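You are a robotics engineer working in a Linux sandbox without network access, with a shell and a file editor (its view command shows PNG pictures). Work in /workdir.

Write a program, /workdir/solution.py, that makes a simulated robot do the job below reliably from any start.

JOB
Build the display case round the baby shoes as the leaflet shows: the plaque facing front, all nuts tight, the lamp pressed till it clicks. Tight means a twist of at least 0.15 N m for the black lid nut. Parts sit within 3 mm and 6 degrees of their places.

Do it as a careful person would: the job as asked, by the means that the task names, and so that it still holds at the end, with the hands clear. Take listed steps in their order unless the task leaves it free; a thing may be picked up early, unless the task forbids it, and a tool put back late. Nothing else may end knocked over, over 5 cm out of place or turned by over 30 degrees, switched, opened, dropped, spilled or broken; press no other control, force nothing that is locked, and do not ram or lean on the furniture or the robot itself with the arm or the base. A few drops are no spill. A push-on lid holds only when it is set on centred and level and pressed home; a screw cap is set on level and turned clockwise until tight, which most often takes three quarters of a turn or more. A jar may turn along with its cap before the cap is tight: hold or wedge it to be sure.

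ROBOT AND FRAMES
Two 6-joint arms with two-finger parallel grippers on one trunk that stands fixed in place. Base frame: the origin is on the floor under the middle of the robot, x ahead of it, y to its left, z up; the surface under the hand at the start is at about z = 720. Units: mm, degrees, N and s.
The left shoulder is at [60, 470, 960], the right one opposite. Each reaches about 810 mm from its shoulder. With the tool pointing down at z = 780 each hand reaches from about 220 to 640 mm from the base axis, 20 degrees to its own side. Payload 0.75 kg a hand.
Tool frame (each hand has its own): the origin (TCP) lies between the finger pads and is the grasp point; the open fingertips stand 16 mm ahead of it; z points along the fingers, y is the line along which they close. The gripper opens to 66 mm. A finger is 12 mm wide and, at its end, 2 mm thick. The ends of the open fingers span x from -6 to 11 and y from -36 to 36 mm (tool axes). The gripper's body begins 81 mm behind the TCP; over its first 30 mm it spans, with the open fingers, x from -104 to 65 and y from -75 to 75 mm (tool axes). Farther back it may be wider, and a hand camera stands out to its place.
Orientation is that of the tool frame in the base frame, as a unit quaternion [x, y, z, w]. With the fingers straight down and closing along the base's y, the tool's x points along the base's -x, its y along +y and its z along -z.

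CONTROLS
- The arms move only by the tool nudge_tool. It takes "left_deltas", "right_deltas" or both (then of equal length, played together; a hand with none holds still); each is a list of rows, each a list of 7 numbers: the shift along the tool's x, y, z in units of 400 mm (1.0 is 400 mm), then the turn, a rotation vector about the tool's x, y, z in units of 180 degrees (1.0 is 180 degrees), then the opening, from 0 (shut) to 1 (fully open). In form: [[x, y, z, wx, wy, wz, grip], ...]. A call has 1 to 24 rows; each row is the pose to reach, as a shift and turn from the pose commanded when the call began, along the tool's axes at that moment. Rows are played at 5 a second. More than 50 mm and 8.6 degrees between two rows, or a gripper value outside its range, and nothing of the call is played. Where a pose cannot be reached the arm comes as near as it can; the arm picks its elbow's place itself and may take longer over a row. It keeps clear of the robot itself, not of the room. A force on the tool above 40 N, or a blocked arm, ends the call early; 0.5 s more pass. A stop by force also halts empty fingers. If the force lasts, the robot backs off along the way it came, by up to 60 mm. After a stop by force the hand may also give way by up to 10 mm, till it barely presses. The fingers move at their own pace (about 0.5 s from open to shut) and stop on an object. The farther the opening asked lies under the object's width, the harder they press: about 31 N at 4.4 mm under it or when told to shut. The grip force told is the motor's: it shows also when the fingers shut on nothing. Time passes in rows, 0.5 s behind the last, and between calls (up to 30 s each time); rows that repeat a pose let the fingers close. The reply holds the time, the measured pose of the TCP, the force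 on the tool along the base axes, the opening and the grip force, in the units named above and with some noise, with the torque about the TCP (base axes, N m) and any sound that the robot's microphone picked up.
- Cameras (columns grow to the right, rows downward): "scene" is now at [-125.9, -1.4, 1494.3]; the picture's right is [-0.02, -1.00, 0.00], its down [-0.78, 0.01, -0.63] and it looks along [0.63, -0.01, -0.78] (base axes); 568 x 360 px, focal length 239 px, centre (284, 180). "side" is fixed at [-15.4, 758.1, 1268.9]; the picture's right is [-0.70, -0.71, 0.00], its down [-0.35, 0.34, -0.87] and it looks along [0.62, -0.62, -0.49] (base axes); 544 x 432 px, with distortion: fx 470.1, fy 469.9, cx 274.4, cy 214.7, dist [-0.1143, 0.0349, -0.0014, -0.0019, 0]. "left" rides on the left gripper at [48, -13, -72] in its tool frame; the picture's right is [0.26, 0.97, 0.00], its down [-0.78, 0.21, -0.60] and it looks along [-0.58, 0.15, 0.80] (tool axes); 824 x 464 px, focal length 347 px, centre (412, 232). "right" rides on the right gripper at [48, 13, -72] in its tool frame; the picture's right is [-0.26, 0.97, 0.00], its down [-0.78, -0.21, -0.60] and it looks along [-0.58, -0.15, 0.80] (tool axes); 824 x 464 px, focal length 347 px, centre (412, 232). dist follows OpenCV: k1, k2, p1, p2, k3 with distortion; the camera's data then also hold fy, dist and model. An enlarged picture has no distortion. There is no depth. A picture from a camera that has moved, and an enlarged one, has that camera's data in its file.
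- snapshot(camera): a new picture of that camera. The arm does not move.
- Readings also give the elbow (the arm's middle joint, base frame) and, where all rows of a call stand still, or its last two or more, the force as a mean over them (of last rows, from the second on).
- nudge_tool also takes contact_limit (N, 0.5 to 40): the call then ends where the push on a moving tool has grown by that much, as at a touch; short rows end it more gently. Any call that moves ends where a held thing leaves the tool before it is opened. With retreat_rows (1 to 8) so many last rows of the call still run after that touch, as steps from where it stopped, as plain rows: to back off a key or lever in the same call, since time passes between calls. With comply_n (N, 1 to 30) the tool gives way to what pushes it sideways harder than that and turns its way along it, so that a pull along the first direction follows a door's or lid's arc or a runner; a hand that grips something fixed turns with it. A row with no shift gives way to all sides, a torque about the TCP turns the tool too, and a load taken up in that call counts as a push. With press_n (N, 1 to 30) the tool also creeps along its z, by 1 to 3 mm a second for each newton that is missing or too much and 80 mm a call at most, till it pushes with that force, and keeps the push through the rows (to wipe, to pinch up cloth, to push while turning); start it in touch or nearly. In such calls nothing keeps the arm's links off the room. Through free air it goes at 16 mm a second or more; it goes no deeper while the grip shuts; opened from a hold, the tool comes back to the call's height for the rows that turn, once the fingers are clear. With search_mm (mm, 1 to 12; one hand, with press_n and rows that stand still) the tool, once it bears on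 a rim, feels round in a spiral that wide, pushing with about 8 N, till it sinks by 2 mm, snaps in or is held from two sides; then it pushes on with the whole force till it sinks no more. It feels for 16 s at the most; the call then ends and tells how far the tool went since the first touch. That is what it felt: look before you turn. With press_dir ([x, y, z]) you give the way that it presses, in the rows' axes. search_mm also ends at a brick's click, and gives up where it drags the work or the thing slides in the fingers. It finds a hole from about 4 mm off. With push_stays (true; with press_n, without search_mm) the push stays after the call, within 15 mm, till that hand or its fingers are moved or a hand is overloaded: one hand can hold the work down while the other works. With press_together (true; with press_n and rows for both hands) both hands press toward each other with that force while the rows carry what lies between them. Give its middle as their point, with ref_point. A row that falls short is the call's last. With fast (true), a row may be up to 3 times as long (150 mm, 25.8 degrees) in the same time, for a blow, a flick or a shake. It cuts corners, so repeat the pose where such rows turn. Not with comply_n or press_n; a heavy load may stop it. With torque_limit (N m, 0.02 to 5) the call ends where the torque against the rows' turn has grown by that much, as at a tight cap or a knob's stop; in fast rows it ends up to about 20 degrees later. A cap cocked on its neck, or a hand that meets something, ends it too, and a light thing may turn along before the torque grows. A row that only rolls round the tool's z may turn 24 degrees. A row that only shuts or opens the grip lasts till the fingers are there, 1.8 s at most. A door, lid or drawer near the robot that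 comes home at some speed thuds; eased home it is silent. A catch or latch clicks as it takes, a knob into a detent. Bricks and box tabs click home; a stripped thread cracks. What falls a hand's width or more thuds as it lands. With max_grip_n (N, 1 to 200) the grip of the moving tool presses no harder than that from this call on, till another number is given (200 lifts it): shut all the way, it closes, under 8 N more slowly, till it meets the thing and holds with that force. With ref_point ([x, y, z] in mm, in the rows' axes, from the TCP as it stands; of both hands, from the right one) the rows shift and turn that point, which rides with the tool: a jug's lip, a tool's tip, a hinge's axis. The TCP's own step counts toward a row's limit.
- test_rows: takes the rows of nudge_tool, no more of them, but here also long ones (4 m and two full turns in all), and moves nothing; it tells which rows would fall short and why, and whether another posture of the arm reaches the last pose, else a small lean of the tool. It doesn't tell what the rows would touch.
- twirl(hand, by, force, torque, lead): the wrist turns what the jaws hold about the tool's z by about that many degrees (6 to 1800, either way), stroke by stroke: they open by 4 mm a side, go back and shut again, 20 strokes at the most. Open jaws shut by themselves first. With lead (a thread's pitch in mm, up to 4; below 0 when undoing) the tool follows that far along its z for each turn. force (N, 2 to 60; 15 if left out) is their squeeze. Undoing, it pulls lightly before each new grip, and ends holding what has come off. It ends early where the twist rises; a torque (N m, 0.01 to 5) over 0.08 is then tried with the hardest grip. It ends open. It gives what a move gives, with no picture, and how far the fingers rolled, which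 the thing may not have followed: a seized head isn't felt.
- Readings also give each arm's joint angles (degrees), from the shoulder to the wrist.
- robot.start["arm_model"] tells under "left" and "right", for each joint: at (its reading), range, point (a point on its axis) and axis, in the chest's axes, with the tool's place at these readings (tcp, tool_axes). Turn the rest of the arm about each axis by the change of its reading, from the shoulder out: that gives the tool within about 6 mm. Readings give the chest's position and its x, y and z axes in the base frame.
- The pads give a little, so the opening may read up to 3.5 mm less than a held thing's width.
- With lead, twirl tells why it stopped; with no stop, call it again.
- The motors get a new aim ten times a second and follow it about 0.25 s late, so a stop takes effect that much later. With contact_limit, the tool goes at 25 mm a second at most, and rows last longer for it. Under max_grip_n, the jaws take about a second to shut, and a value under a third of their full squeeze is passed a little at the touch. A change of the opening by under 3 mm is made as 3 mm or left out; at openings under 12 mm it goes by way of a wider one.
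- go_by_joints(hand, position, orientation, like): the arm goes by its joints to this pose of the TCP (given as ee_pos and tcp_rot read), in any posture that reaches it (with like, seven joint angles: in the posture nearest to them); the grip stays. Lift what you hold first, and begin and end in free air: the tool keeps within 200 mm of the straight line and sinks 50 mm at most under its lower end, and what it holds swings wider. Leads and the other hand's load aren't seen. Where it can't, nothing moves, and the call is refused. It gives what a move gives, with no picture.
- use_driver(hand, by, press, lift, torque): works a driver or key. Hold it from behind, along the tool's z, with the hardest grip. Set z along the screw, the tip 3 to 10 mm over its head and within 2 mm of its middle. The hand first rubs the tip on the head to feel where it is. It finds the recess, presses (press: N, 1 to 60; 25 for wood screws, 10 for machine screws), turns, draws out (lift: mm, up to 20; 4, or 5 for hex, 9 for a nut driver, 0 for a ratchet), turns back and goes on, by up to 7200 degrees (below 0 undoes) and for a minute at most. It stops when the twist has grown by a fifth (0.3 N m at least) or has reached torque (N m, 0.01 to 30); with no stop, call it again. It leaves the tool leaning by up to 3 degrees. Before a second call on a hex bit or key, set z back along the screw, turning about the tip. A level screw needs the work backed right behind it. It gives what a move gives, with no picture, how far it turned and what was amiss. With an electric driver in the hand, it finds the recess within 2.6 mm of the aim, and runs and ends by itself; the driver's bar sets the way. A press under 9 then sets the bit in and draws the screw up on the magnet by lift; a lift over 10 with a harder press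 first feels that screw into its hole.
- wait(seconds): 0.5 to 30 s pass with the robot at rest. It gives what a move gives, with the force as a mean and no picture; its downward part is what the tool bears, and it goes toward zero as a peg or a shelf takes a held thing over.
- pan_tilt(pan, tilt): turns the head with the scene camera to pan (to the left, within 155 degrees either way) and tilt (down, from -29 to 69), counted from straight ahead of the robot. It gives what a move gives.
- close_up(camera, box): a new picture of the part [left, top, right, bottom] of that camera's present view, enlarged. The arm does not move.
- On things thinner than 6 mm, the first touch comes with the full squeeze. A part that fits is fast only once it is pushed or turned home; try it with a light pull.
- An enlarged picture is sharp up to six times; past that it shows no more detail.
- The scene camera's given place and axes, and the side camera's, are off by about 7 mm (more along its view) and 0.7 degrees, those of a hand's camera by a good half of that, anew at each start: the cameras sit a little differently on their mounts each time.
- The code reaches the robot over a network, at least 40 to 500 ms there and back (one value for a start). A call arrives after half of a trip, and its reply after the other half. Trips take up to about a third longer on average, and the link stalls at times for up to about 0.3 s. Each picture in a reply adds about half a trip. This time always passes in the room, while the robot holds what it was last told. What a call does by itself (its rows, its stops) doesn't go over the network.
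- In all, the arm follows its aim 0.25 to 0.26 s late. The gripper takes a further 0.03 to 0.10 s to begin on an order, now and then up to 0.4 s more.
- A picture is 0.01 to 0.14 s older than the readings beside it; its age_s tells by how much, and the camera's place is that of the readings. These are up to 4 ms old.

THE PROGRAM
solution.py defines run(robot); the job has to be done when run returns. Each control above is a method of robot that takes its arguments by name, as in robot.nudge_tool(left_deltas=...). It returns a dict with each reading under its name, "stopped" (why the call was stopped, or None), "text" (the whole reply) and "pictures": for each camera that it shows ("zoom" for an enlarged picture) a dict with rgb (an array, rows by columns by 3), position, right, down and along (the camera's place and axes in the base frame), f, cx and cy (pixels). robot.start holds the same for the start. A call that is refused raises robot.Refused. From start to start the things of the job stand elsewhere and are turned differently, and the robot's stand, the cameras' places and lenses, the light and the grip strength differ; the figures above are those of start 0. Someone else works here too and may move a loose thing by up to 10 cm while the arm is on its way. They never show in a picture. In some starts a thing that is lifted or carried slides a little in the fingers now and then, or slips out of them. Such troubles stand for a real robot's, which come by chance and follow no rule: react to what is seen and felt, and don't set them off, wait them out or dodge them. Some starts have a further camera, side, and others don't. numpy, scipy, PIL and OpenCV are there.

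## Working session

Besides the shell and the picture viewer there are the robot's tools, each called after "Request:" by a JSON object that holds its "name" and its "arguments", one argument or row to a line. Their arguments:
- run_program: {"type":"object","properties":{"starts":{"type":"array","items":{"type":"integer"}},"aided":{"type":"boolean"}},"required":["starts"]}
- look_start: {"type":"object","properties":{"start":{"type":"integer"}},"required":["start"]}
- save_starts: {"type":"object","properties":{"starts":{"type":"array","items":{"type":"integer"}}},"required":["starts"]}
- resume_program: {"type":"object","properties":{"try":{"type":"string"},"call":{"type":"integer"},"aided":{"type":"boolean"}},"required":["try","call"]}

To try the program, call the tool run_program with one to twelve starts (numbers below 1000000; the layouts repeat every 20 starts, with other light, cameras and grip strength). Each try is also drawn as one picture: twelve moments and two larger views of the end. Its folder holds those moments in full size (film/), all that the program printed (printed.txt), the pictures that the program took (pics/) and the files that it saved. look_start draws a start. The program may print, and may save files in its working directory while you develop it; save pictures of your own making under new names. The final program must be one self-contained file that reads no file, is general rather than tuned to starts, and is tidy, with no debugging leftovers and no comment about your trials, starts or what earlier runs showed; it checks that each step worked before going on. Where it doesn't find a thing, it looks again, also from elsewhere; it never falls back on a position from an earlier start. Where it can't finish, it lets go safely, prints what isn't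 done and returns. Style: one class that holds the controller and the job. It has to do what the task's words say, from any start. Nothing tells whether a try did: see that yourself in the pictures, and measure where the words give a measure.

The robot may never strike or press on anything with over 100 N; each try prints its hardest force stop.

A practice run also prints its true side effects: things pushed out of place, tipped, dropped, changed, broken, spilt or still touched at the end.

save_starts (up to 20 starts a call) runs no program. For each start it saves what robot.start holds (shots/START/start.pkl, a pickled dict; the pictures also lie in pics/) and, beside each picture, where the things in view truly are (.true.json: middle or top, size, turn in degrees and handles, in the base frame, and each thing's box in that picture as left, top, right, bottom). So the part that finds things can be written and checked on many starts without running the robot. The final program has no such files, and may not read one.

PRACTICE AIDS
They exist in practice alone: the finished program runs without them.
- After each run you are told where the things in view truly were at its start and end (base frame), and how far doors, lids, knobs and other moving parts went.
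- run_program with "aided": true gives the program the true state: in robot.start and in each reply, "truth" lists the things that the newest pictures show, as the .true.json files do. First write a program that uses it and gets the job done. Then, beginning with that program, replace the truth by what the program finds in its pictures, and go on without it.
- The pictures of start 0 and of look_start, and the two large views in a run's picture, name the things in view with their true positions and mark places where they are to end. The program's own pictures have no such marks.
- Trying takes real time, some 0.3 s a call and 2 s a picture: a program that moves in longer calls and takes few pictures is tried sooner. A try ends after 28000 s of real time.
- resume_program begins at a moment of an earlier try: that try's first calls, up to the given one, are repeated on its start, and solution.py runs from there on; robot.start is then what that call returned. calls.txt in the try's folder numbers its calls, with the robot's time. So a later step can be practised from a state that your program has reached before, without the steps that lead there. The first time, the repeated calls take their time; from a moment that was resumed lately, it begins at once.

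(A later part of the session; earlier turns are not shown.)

```bash
cd /workdir && cat src/i_skills.py | head -420
```

```text
    # ------------------------------------------------------------ taking things

    def calibrate(self, arm):
        """Measures the arm against the base, and the camera against the fingers."""
        fingers = node(arm.tool, shift(), kind=kind('fingers', finger_edges(OPEN), [NOTHING], 360, good=0.7))
        toward = unit(np.r_[where(self.base)[:2, 3] - arm.shoulder[:2], 0])
        heading, seen, views = np.arctan2(toward[1], toward[0]) / DEG, 0, []
        self.make_way(arm)
        for back, height, yaw, tilt, arm.opening in ((170, 190, 0, 0, OPEN), (90, 150, 50, -5, 40), (20, 170, 150, -25, 24),
                                                     (110, 150, -55, 10, OPEN)):
            turn = spin(Z, heading + yaw * arm.side) @ spin(Y, -tilt) @ DOWN
            self.travel(arm, frame(where(self.base)[:3, 3] - back * toward + height * Z) @ turn)
            views.append((self.snapshot(arm.camera), finger_edges(arm.gap)))
            seen += self.see_case(views[-1][0])
        views.sort(key=lambda entry: -self.sight(entry[0], fingers, entry[1]).match)
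        if sum(self.observe(view, fingers, model=model) for view, model in views) == 0 or seen < 2:
            raise RuntimeError(f'the {arm.name} hand does not see its fingers and the base')

    def settle(self, arm, goal):
        for _ in range(3):
            if np.linalg.norm(self.miss(arm, goal)[:3]) > 2:
                self.follow(arm, [goal])

    def reach_for(self, arm, thing, grasp, opening, distances):
        """Brings the open fingers round a thing, looking at it from these distances on the way; tells whether it was there.

        A clear pane may not show edge on, so that is left to the fingers to tell.
        """
        def goal(distance):
            return self.within_reach(arm, self.leaned(arm, where(thing) @ grasp) @ shift(z=-distance))

        arm.opening, self.intent = OPEN if thing.parent is None else opening, (arm, goal(0))
        self.travel(arm, goal(distances[0]))
        for distance in distances[1:] + (7,):
            if not self.look(arm, thing)[0] and thing.parent is None and not (thing.kind.pane and thing.kind.clear):
                return False
            arm.opening = opening
            self.move(arm, goal(distance), pace=16)
        self.move(arm, goal(0), pace=8)
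        self.settle(arm, goal(0))
        if np.linalg.norm(self.miss(arm, goal(0))[:3]) > 4.5:
            raise RuntimeError(f'the fingers do not get round the {thing.kind.name}')
        return True

    def squeeze(self, arm, sort, grasp, force=FULL_GRIP):
        """Shuts the fingers; tells whether such a thing is between them."""
        self.set_opening(arm, 0, max_grip_n=force)
        return least_gap(sort) < arm.gap < span(sort, grasp) * 1.45 + 3

    def attach(self, arm, thing, grasp):
        """Takes a thing to be held by the shut fingers, which have drawn it to their middle."""
        off = step_between(shift(), frame(-PAD) @ inverse(where(arm.tool)) @ where(thing) @ grasp @ frame(PAD))
        slopes = self.slopes(arm.tool, thing)[0]
        lengthwise = np.abs(grasp[0, :3]) * np.sqrt(slopes @ self.doubt @ slopes) * thing.kind.pane
        self.note('  closed off', off, 'gap', arm.gap, 'force', arm.reply[arm.name + '_grip_force'], lengthwise)
        thing.parent, thing.pose, arm.held = arm.grip, frame(-PAD) @ inverse(grasp), thing
        arm.grip.pose = nudged(frame(PAD), off * [1, 0, 1, 0, 1, 0])
        self.admit(thing, np.zeros(6))
        self.admit(arm.grip, [*np.maximum([1.0, 0.4, 1.0], lengthwise), 1 + 30 * abs(grasp[2, 1]), 2.0, 1.0 if thing.kind.period else 0.1])

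    def pick(self, plan):
        """Takes a thing and lifts it; at a flat one the fingertips go down until they touch the floor."""
        arm, thing, sort = plan.arm, plan.thing, plan.thing.kind
        above, deeper = sort.height - plan.grasp[2, 3] + 28, 2.5 * (span(sort, plan.grasp) != sort.width)
        grasp = frame(-deeper * where(thing)[2, :3]) @ plan.grasp
        self.make_way(arm)
        if not (self.reach_for(arm, thing, grasp, plan.opening, (above + 45, above)) and self.squeeze(arm, sort, grasp)):
            self.give_up_on(thing)
            raise RuntimeError(f'the {sort.name} is not where it was')
        if thing.home is None:
            thing.home = where(thing)
        self.attach(arm, thing, plan.grasp)
        self.move(arm, self.within_reach(arm, shift(z=35) @ where(arm.tool)), pace=10)
        self.look(arm, thing)

    def withdraw(self, arm, distance):
        """Opens the fingers where they press on something, and draws them back this far or until they have room to open wide."""
        if arm.opening < arm.gap - 1.5:
            self.set_opening(arm, arm.gap + 10)
        hand, obstacles = np.vstack([hand_solids(gap, -arm.side) for gap in (OPEN / 2, OPEN)]), self.obstacles()
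        poses = [self.within_reach(arm, where(arm.tool) @ shift(z=-distance - more)) for more in range(0, 73, 12)]
        self.move(arm, next((pose for pose in poses if clearance(apply(pose, hand), obstacles) > 5), poses[0]), pace=16, learn=False)

    def pass_on(self, giver, passing):
        taker, thing = passing.arm, giver.held
        self.travel(giver, passing.meeting @ self.in_hand(giver))
        self.study(giver, thing)
        self.reach_for(taker, thing, passing.grasp, opening_for(thing.kind, passing.grasp), (60, 35))
        if not self.squeeze(taker, thing.kind, passing.grasp):
            raise RuntimeError(f'the {taker.name} hand missed the {thing.kind.name}')
        self.attach(taker, thing, passing.grasp)
        giver.held = None
        self.set_opening(giver, giver.gap + 20)
        self.withdraw(giver, 60)
        self.make_way(taker)
        self.look(taker, thing)

    # ------------------------------------------------------------ putting things in

    def in_hand(self, arm):
        """The tool's pose in the frame of the thing that it holds."""
        return inverse(arm.grip.pose @ arm.held.pose)

    def carrying(self, arm, pose):
        """The tool's pose when the thing that it holds has this pose in the base's frame."""
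        return where(self.base) @ pose @ self.in_hand(arm)

    def on_base(self, thing):
        return inverse(where(self.base)) @ where(thing)

    def offset(self, thing, seat):
        """The step from a seat to where the thing's middle is, in the base's axes."""
        middle = frame(seat[:3, 3] + thing.kind.height / 2 * Z)
        return step_between(middle, self.on_base(thing) @ inverse(seat) @ middle)

    def guided(self, spot, seat):
        """The seat, moved as far as the parts that form its opening lie off their own."""
        if not spot.guides:
            return seat
        level = seat[2, 3] + spot.depth
        meant = np.array([np.r_[guide.seats[0, :2, 3], level] for guide in spot.guides])
        found = np.array([apply(self.on_base(guide.thing), Z * (level - guide.seats[0, 2, 3])) for guide in spot.guides])
        turn = np.cross(unit(meant[0] - meant[-1]), unit(found[0] - found[-1]))[2]
        return shift(*(found - meant).mean(0)[:2]) @ seat @ frame(turn=Z * turn)

    def touched(self, arm):
        """Allows for what may have given way at a touch."""
        self.loosen(self.base, [0.3, 0.3, 0, 0, 0, 0.15])
        self.loosen(arm.grip, [0.15, 0, 0.15, 0.1, 1.8 if arm.held.kind.pane else 0.6, 0.1])
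        for guide in self.other(arm).watched[1:]:
            self.loosen(guide, [0.1, 0.1, 0.1, 0.15, 0.15, 0.6])

    def watch(self, arm, guides):
        """Turns the other hand's camera on the face of the held pane, which its own hand sees only edge on."""
        other, pane = self.other(arm), arm.held
        half = pane.kind.solids[..., 0].max()
        points = apply(where(pane), list(itertools.product((-half, half), (0,), (-84, -54, -24, 16))))
        stand = self.vantage([other], points, [side * where(pane)[:3, 1] + Z / 2 for side in (1, -1)], arm)
        self.note('  watch', stand and (apply(inverse(where(pane)) @ stand.pose, other.camera.pose[:3, 3]), stand.pose[:3, 3]))
        if stand is not None:
            other.opening = OPEN
            self.travel(other, stand.pose)
            self.look(other, pane)
            other.watched = [pane] + guides

    def feel_in(self, arm, up, down, feet, spread, pivot=(0, 0, 0)):
        """Lowers the held thing from the pose up to the pose down until its feet go in; tells whether they did.

        Each try is made where the opening most likely lies, given where the feet have met its rim so far. spread is the
        doubt about the opening, as a shift along the thing's x and y and a turn about the pivot.
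        """
        thing, feet = arm.held, np.array(feet, float)
        about = up @ frame(pivot)
        draws = np.random.default_rng(0).normal(size=(300, 3)) * spread * np.repeat([1, 2], 150)[:, None]
        guesses = [about @ shift(x, y) @ spin(Z, yaw) @ inverse(about) for x, y, yaw in np.vstack([np.zeros(3), draws])]
        openings = np.array([apply(guess @ down, feet)[:, :2] for guess in guesses])
        near = np.exp(-np.linalg.norm(openings[:, None] - openings, axis=3).max(2) ** 2 / thing.kind.play ** 2 / 2)
        odds, sunk = np.ones(len(guesses)), apply(down, feet)[:, 2].mean() + 2.6
        for attempt in range(12):
            aside = guesses[(near @ odds).argmax() if attempt else 0]
            self.follow(arm, [self.carrying(arm, shift(z=2.5) @ aside @ up)], learn=attempt == 0)
            self.follow(arm, [self.carrying(arm, aside @ up)])
            self.follow(arm, self.line(self.carrying(arm, aside @ up), self.carrying(arm, aside @ down), 3), learn=False)
            self.touched(arm)
            if thing.kind.pane or attempt % 4 == 3:
                self.study(arm, thing)
            landed = apply(self.on_base(thing), feet)
            self.note('  hop', attempt, 'aim', (apply(aside @ down, feet) - apply(down, feet))[0, :2], 'landed', (landed - apply(down, feet)).ravel(), 'F', arm.reply[arm.name + '_force'], 'grip', step_between(frame(PAD), arm.grip.pose))
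            if landed[:, 2].mean() < sunk:
                return True
            odds *= 1 - 0.85 * np.exp(-(np.linalg.norm(openings - landed[:, :2], axis=2).max(1) / thing.kind.play) ** 4)
        return False

    def feel_in_level(self, arm, seat, mouth):
        feet = arm.held.kind.feet
        yaw = 0.5 / np.abs(feet).max() / DEG if len(feet) > 1 else 0
        return self.feel_in(arm, shift(z=mouth + 2) @ seat, shift(z=mouth - 4.5) @ seat, feet, [0.5, 0.5, yaw])

    def feel_in_by_ends(self, arm, seat, mouth):
        """Puts one corner of a pane into its groove, holds it in there and lowers the other."""
        half = arm.held.kind.solids[..., 0].max()

        def leaning(end, along, height, rise):
            return seat @ shift(end * half + end * along, 0, mouth + height) @ spin(Y, end * rise / (2 * half) / DEG) @ shift(-end * half)

        end = min((1, -1), key=lambda end: self.strain(arm, self.carrying(arm, leaning(end, 0, 4, 10))))
        first, second = (end * half, 0, 0), (-end * half, 0, 0)
        return (self.feel_in(arm, leaning(end, -1.0, 2, 10), leaning(end, -1.0, -5, 10), [first], [0.3, 0.6, 0])
                and self.feel_in(arm, leaning(end, 1.0, -6, 8.5), leaning(end, 1.0, -6, 0), [second], [0, 0, 0.35 / half / DEG], first))

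    def lower(self, arm, seat, height, floor):
        """Lowers the held thing in steps to this height over its seat, or onto the floor; tells whether it came along."""
        thing, now = arm.held, self.offset(arm.held, seat)[2]
        for goal in np.linspace(now, height, int(np.ceil(max(now - height, 1) / 14)) + 1)[1:]:
            for push in (0, 5):
                self.move(arm, self.carrying(arm, shift(z=goal - push) @ seat), pace=6, learn=False)
                self.touched(arm)
                if thing.kind.pane or push:
                    self.study(arm, thing)
                self.note('  lower', goal - push, self.offset(thing, seat), 'F', arm.reply[arm.name + '_force'])
                if self.offset(thing, seat)[2] < max(goal + 3.5, floor + (4.5 if thing.kind.pane else 2.5)):
                    break
            else:
                return False
        return True

    def draw_up(self, arm, seat, height):
        """Lifts the held thing straight up, as out of an opening, if it is well below this height over its seat."""
        rise = height - self.offset(arm.held, seat)[2]
        if rise > 6:
            self.move(arm, self.within_reach(arm, shift(z=rise) @ where(arm.tool)), pace=8, learn=False)

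    def measure(self, arm, spot):
        """Looks at the held thing and its place."""
        self.study(arm, *[guide.thing for guide in spot.guides], arm.held)
        if spot.mouths and not self.base.seen:
            raise RuntimeError('the base is not where it was')

    def hover(self, arm, spot, seat, height):
        """Holds the thing this high over its seat and measures it there."""
        self.draw_up(arm, seat, height - 4)
        self.move(arm, self.within_reach(arm, self.carrying(arm, shift(z=height) @ seat)), pace=8)
        self.measure(arm, spot)

    def feed(self, arm, spot, seat):
        """Brings the held thing from above its seat down through each opening."""
        thing, by_ends = arm.held, len(spot.guides) == 2
        if by_ends:
            self.watch(arm, [guide.thing for guide in spot.guides])
        self.hover(arm, spot, seat, spot.depth + (16 if by_ends else 10))
        if not spot.mouths and not self.lower(arm, seat, -2.5, 4):
            raise RuntimeError(f'something is in the way of the {thing.kind.name}')
        for mouth, height in zip(spot.mouths, [mouth + 5 for mouth in spot.mouths[1:]] + [spot.rest - 2.5]):
            for attempt in range(4):
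                if attempt or by_ends or mouth < spot.depth:
                    self.hover(arm, spot, seat, mouth + 8)
                feel_in = self.feel_in_by_ends if by_ends else self.feel_in_level
                if feel_in(arm, self.guided(spot, seat), mouth) and self.lower(arm, seat, height, spot.rest):
                    break
                if not by_ends and abs(self.offset(thing, seat)[2] - mouth) < 4:
                    mouth = self.offset(thing, seat)[2]
            else:
                raise RuntimeError(f'the {thing.kind.name} does not go in')
        self.note('seated', self.offset(thing, seat))

    def insert(self, arm, spot, seat):
        """Brings the held thing into its seat, or else leaves it held clear above."""
        self.intent = arm, self.carrying(arm, seat)
        self.travel(arm, self.carrying(arm, shift(z=spot.depth + 30) @ seat))
        self.measure(arm, spot)
        try:
            self.feed(arm, spot, seat)
        except RuntimeError:
            if arm.held is not None:
                self.draw_up(arm, seat, spot.depth + 18)
            raise

    def release(self, arm):
        """Takes the push off the held thing, lets it go, draws back and looks where it stays."""
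        self.send(arm, [self.aim_for(arm, arm.joints, np.zeros(6))] * 2)
        thing, depth, arm.held = arm.held, arm.held.kind.height - self.in_hand(arm)[2, 3], None
        thing.parent, thing.pose = self.base, self.on_base(thing)
        self.admit(thing, [1, 1, 1, thing.kind.rocks, 1, 1.5])
        self.withdraw(arm, depth + 36)
        self.set_opening(arm, max(arm.opening, 40))
        self.loosen(self.base, [0.5, 0.5, 0, 0, 0, 0.3])
        return self.study(arm, thing)[0]

    def sits(self, thing, spot):
        """Whether a thing lies in its place; a pane that is in line with its grooves cannot be off along them."""
        off = min((self.offset(thing, seat) for seat in spot.seats), key=lambda off: abs(off[5]))
        self.note('released', off)
        aside = abs(off[:2] @ spot.seats[0, :2, 1]) if spot.kind.pane else np.hypot(*off[:2])
        return aside < 3.5 and off[2] < spot.rest + spot.kind.snug and np.hypot(*off[3:5]) < 4.5 and (abs(off[5]) < 6 or not spot.kind.period)

    def level(self, thing, seat):
        """Takes a released thing to lie flat at the height of this seat."""
        thing.pose = shift(*thing.pose[:2, 3], seat[2, 3]) @ spin(Z, yaw_of(thing.pose))
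        self.admit(thing, [1, 1, 0.3, 0.2, 0.2, 1])

    def leave_loose(self, thing):
        thing.parent, thing.pose = None, where(thing)
        self.admit(thing, [1.5, 1.5, 0.7, 0.7, 0.7, 2])

    def set_aside(self, arm):
        """Puts the held thing back in its stand, or else on the nearest free spot."""
        thing, sort, obstacles = arm.held, arm.held.kind, self.obstacles(arm.held)
        poses = sorted(self.free_spots(thing), key=lambda pose: np.linalg.norm(pose[:3, 3] - where(thing)[:3, 3]))
        spots = [self.resting_place(sort, thing.home, sort.stand_solids[..., 2].max())] if len(sort.stand_solids) else []
        spots += [self.resting_place(sort, pose @ spin(Z, turn)) for pose in poses for turn in (0, 180)]
        options = ((spot, seat) for spot in spots for seat in spot.seats for tool in [self.carrying(arm, seat)]
                   if self.strain(arm, np.array([tool, shift(z=30) @ tool])).max() < 2
                   and self.crowding(arm, [tool], arm.gap + 9, obstacles) < np.inf)
        for spot, seat in itertools.islice(options, 3):
            try:
                self.insert(arm, spot, seat)
                break
            except RuntimeError:
                if arm.held is None:
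                    raise
        else:
            self.lower(arm, self.on_base(thing), -200, -200)
        self.release(arm)
        self.leave_loose(thing)

    # ------------------------------------------------------------ the job

    def loose_things(self, *sorts):
        """The things of these kinds that are not built in yet, after a look for those that are lost."""
        def loose():
            return [thing for thing in self.things if thing.parent is None and any(thing.kind is sort for sort in sorts)]

        if not loose() or not all(thing.sought for thing in self.lost):
            self.search()
        return loose()

    def carry(self, plan):
        """Takes a thing to the plan's place and lets it go there."""
        arm, thing = plan.arm, plan.thing
        self.pick(plan)
        if plan.passing is not None:
            self.pass_on(arm, plan.passing)
            arm = plan.passing.arm
        self.insert(arm, plan.spot, plan.seat)
        if not self.release(arm) and not self.still_there(thing):
            self.lose(thing)
            raise RuntimeError(f'the {thing.kind.name} is gone from where it was put')

    def park_thing(self, plan):
        self.carry(plan)
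        self.level(plan.thing, plan.seat)
        self.leave_loose(plan.thing)

    def clear_site(self):
        """Moves the small parts that the case would wall in."""
        for thing in self.loose_things(NUT, LAMP):
            if self.walled_in(thing) and (plan := self.escape_plan(thing)):
                self.note('ESCAPE', plan.arm.name, plan.cost, plan.seat[:3, 3])
                self.park_thing(plan)

    def fill(self, spot):
        """Brings a part to its place, by way of a resting place or the other hand where it has to."""
        for _ in range(4):
            things = self.loose_things(spot.kind)
            plan = self.plan(things, spot)
            if plan is None:
                for thing in things:
                    self.give_up_on(thing)
                break
            if plan.spot is not spot:
                self.park_thing(plan)
                continue
            self.carry(plan)
            if not self.sits(plan.thing, spot):
                self.leave_loose(plan.thing)
                raise RuntimeError(f'the {spot.kind.name} does not sit in its place')
            if spot.kind is LID:
                self.level(plan.thing, plan.seat)
            spot.thing = plan.thing
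            return
        raise RuntimeError(f'no {spot.kind.name} is found within reach')

    def tighten(self, spot):
        """Screws a nut down in long strokes until it resists, and then in short ones until the twist stays high.

        The fingers shut gently, since a jolt may tip the plaque, and they hold the nut down until its thread has caught.
        """
        nut, plan = spot.thing, self.turning_plan(spot)
        if plan is None:
            raise RuntimeError('no hand can turn the nut')
        arm, grasps, opening = plan.arm, plan.grasps, NUT.width + 12
        self.note('TURN', arm.name, 'tilt', -np.degrees(np.arcsin(np.hypot(*grasps[0][:2, 2]))), 'rows', len(grasps) - 1)
        self.make_way(arm)
        stroke, resists, twists = None, False, []
        while spot.turned < 3000:
            nut.pose = shift(z=spot.rest) @ spot.seats[0]
            self.admit(nut, [0.3, 0.3, 0.7, 0.2, 0.2, 0])
            if stroke is None:
                self.reach_for(arm, nut, grasps[0], opening, (45, 25))
            else:
                self.follow(arm, list(where(nut) @ stroke[-2::-1]))
                self.look(arm, nut)
                self.settle(arm, where(nut) @ grasps[0])
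            if not self.squeeze(arm, NUT, grasps[0], GENTLE_GRIP):
                raise RuntimeError('the fingers missed the nut')
            stroke, before = grasps[:4] if resists else grasps, where(arm.tool)
            held_down = shift(z=min(before[2, 3] - (where(nut) @ stroke[0])[2, 3], 0) - 4) if spot.turned < 200 else shift()
            reply = self.follow(arm, list(held_down @ where(nut) @ stroke[1:]), learn=False, max_grip_n=FULL_GRIP,
                                torque_limit=1.0 if resists else 0.2)
            angle, twist = max((30 - yaw_of(where(arm.tool) @ inverse(before))) % 360 - 30, 1), reply[arm.name + '_torque'][2]
            self.note('  stroke', angle, spot.turned, 'z', self.offset(nut, spot.seats[0]), 'gap', arm.gap, arm.reply[arm.name + '_force'], arm.reply[arm.name + '_torque'], reply['stopped'])
            spot.turned, spot.rest = spot.turned + max(angle, 30), max(spot.rest - angle / 360, 0)
            twists = twists + [twist] if resists else []
            resists = 'torque' in (reply['stopped'] or '') or twist > (0.13 if resists else 0.19)
            tight = resists and len(twists) >= (2 if spot.rest < 0.7 else 8) and np.mean(twists[-2:]) > (0.18 if len(twists) < 8 else 0.13)
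            self.loosen(self.base, [0.2, 0.2, 0, 0, 0, 0.15])
            self.set_opening(arm, opening)
            if tight or reply['stopped']:
                stroke = None
                self.withdraw(arm, 40)
                self.loosen(self.base, [1.5, 1.5, 0, 0, 0, 0.7])
                self.study(arm, nut)
            if tight:
                return
        raise RuntimeError('the nut does not get tight')

    def press(self, spot):
        """Presses the lamp with the shut fingertips, harder each time, until its click has been heard."""
        lamp = spot.thing
        touches = np.array([shift(z=LAMP.height) @ spin(Z, turn) @ spin(Y, -tilt) @ DOWN @ shift(-PAD[0], 0, -16)
                            for turn in range(0, 360, 15) for tilt in range(-45, 1, 5)])
        poses = frame(where(lamp)[:3, 3]) @ touches
        costs = np.array([np.maximum(self.strain(arm, poses), self.strain(arm, shift(z=25) @ poses)) for arm in self.arms])
        side, index = np.unravel_index(np.argmin(costs + 8 * (1 + touches[:, 2, 2])), costs.shape)
        arm = self.arms[side]

        def touch(height):
            return frame(where(lamp)[:3, 3] + height * Z) @ touches[index]
```

```bash
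cd /workdir && sed -n 420,500p src/i_skills.py && cat src/z_run.txt && cat dev/fake.py && cat build.py
```

```text
        self.make_way(arm)
        arm.opening, self.intent = 0, (arm, touch(0))
        self.travel(arm, touch(25))
        self.study(arm, lamp)
        self.move(arm, touch(4), touch(0), pace=5)
        for push in (8, 14, 20, 26, 32):
            self.send(arm, [self.aim_for(arm, self.joints_for(arm, touch(-2)), np.eye(6)[1], push)] * 3)
            self.note('  press', push, self.miss(arm, touch(0)), arm.reply[arm.name + '_force'], 'clicks', self.clicks)
            if self.clicks and push >= 20:
                break
        self.move(arm, touch(35), pace=6, learn=False)
        if not self.clicks:
            raise RuntimeError('the lamp does not click')

    def free_hands(self):
        """Draws the empty hands back, and sets down what a hand holds."""
        for arm in self.arms:
            if arm.held is None and not arm.parked:
                self.withdraw(arm, 45)
        for arm in self.arms:
            if arm.held is not None:
                self.make_way(arm)
                self.regain_base()
                self.set_aside(arm)

    def persist(self, work, *arguments, tries=8):
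        """Does a piece of work; after a setback it begins again, and shuns the pose that it was making for."""
        for attempt in range(tries):
            try:
                self.intent = None
                if attempt:
                    self.free_hands()
                    if not self.regain_base():
                        raise RuntimeError('the base is not in sight')
                return work(*arguments)
            except (RuntimeError, self.robot.Refused) as error:
                setback = error
                print(f'Setback: {setback}.')
                self.note('SETBACK', setback)
                self.loosen(self.base, [2, 2, 0, 0, 0, 1])
                if self.intent is not None:
                    self.intent[0].shunned.append(self.intent[1])
        raise RuntimeError(setback)

    def complete(self, spot):
        """Fills a place and fastens its part; a part that has come off since an earlier attempt is fetched anew."""
        if spot.thing is not None and not self.still_there(spot.thing):
            self.lose(spot.thing)
            spot.thing = None
        if spot.thing is None:
            self.clicks, spot.turned, spot.rest = 0, 0.0, spot.proud
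            self.fill(spot)
        if spot.kind is NUT:
            self.tighten(spot)
        if spot.kind is LAMP:
            self.press(spot)
        spot.done = True

    def stand_clear(self):
        self.free_hands()
        for arm in self.arms:
            self.park(arm)

    def build(self):
        spots = [spot for step in self.steps for spot in step]
        try:
            self.survey()
            for arm in self.arms:
                self.persist(self.calibrate, arm, tries=2)
            self.persist(self.clear_site)
            for spot in spots:
                self.persist(self.complete, spot)
        except (RuntimeError, self.robot.Refused) as error:
            print(f'Giving up: {error}.')
        try:
            self.persist(self.stand_clear, tries=3)
        except RuntimeError:
            print('The hands could not be drawn clear.')
        undone = [spot.kind.name for spot in spots if not spot.done]
        print('Not done: ' + ', '.join(undone) + '.' if undone else 'The display case is built.')


def run(robot):
    DisplayCase(robot).build()
"""Smoke test without the simulator: ideal arm, no pictures."""
import sys,pickle,os
os.makedirs('/tmp/fake',exist_ok=True); os.chdir('/tmp/fake')
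exec(compile(open('/workdir/solution.py').read(),'/workdir/solution.py','exec'))
W=open('/workdir/dev/test_plan.py').read(); start=pickle.load(open('/workdir/shots/0/start.pkl','rb'))
FRICTION_BAND[:]=0
class Fake:
    Refused=ValueError
    def __init__(s):
        s.start=start; s.cmd={h:frame(start[h+'_ee_pos'],Rotation.from_quat(start[h+'_tcp_rot']).as_matrix()) for h in('left','right')}; s.gap=dict(left=66,right=66); s.t=0; s.prev={}
    def rep(s):
        r=dict(time_s=s.t,stopped=None,text='')
        for h,T in s.cmd.items():
            sh=np.array([60,470 if h=='left' else -470,960.]); q=backward(sh,T); T=forward(sh,q+sag(q))
            r.update({h+'_ee_pos':T[:3,3],h+'_tcp_rot':Rotation.from_matrix(T[:3,:3]).as_quat(),h+'_finger_gap':s.gap[h],h+'_grip_force':0,h+'_force':[0,0,0],h+'_torque':[0,0,0]})
        return r
    def nudge_tool(s,**k):
        old=dict(s.cmd)
        for h in s.cmd:
            rows=k.get(h+'_deltas')
            if rows:
                assert len(rows)<=24; last=s.cmd[h]
                for r in rows:
                    T=nudged(s.cmd[h],np.array(r[:6])*[400,400,400,180,180,180]); d=step_between(last,T); last=T
                    assert np.linalg.norm(d[:3])<=50 and np.linalg.norm(d[3:])<=8.6 and 0<=r[6]<=1,d
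                s.cmd[h]=last; s.gap[h]=r[6]*66 or s.job.want; s.t+=.2*len(rows)+.8
        r=s.rep()
        if 'torque_limit' in k:
            s.n=getattr(s,'n',0)+1
            if k['torque_limit']>.5: r['left_torque']=r['right_torque']=[0,0,.3]
            elif s.n%4==3: r['stopped']='the torque grew'
        if min(s.gap.values())==0 or len(k.get('left_deltas',k.get('right_deltas')))==3: r['text']='heard: snap'
        return r
    def go_by_joints(s,hand,position,orientation): s.cmd[hand]=frame(position,Rotation.from_quat(orientation).as_matrix()); s.t+=2; return s.rep()
    def twirl(s,**k): return s.rep()
    def wait(s,**k): return s.rep()
    def snapshot(s,camera): return dict(stopped=None,text='',pictures={camera:start['pictures'][camera]})
    def close_up(s,camera,box): return dict(stopped=None,text='',pictures={'zoom':start['pictures'][camera]})
dx,dy=map(int,sys.argv[1:3])
def survey(j):
    for a in j.arms: j.park(a)
    DC=DisplayCase; g=dict(globals(),DisplayCase=lambda r:j); exec(W[W.index('def world'):W.index('if __name__')],g); g['world'](dx,dy); j.lost=[]; j.area=np.array([[200,-500],[700,600.]])
    j.head=j.admit(node(None,as_view(start['pictures']['scene']).pose,name='scene',lens=as_view(start['pictures']['scene'])),np.ones(6))
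    for t in j.things: j.admit(t,np.ones(6))
Dev.survey=survey
_f=fit_edges
def fit_edges(view,model,start,doubt,solids,faint,tries=0):
    Dev.used=model; return Record(step=np.zeros(6),doubt=doubt*.5,pose=start,match=.9,support=50,shown=50,surprise=0)
_c=Dev.squeeze
def co(s,arm,sort,g,*a): s.want=span(sort,g); fake.job=s; return _c(s,arm,sort,g,*a)
Dev.squeeze=co
fake=Fake(); run(fake); os.system('grep -v " see " log.txt | cut -c1-200 | tail -%s'%(sys.argv[3] if len(sys.argv)>3 else 30))
import glob,sys,re
tail=sys.argv[1:]
src=''.join(open(f).read() for f in sorted(glob.glob('src/[a-z]_*.py')))
if not tail: src=''.join(l for l in src.splitlines(True) if not l.lstrip().startswith('self.note('))+open('src/z_run.txt').read()
for t in tail: src+='\n\n'+open(t).read()
compile(src,'solution.py','exec'); open('solution.py','w').write(src); print(len(src.splitlines()),'lines')
```

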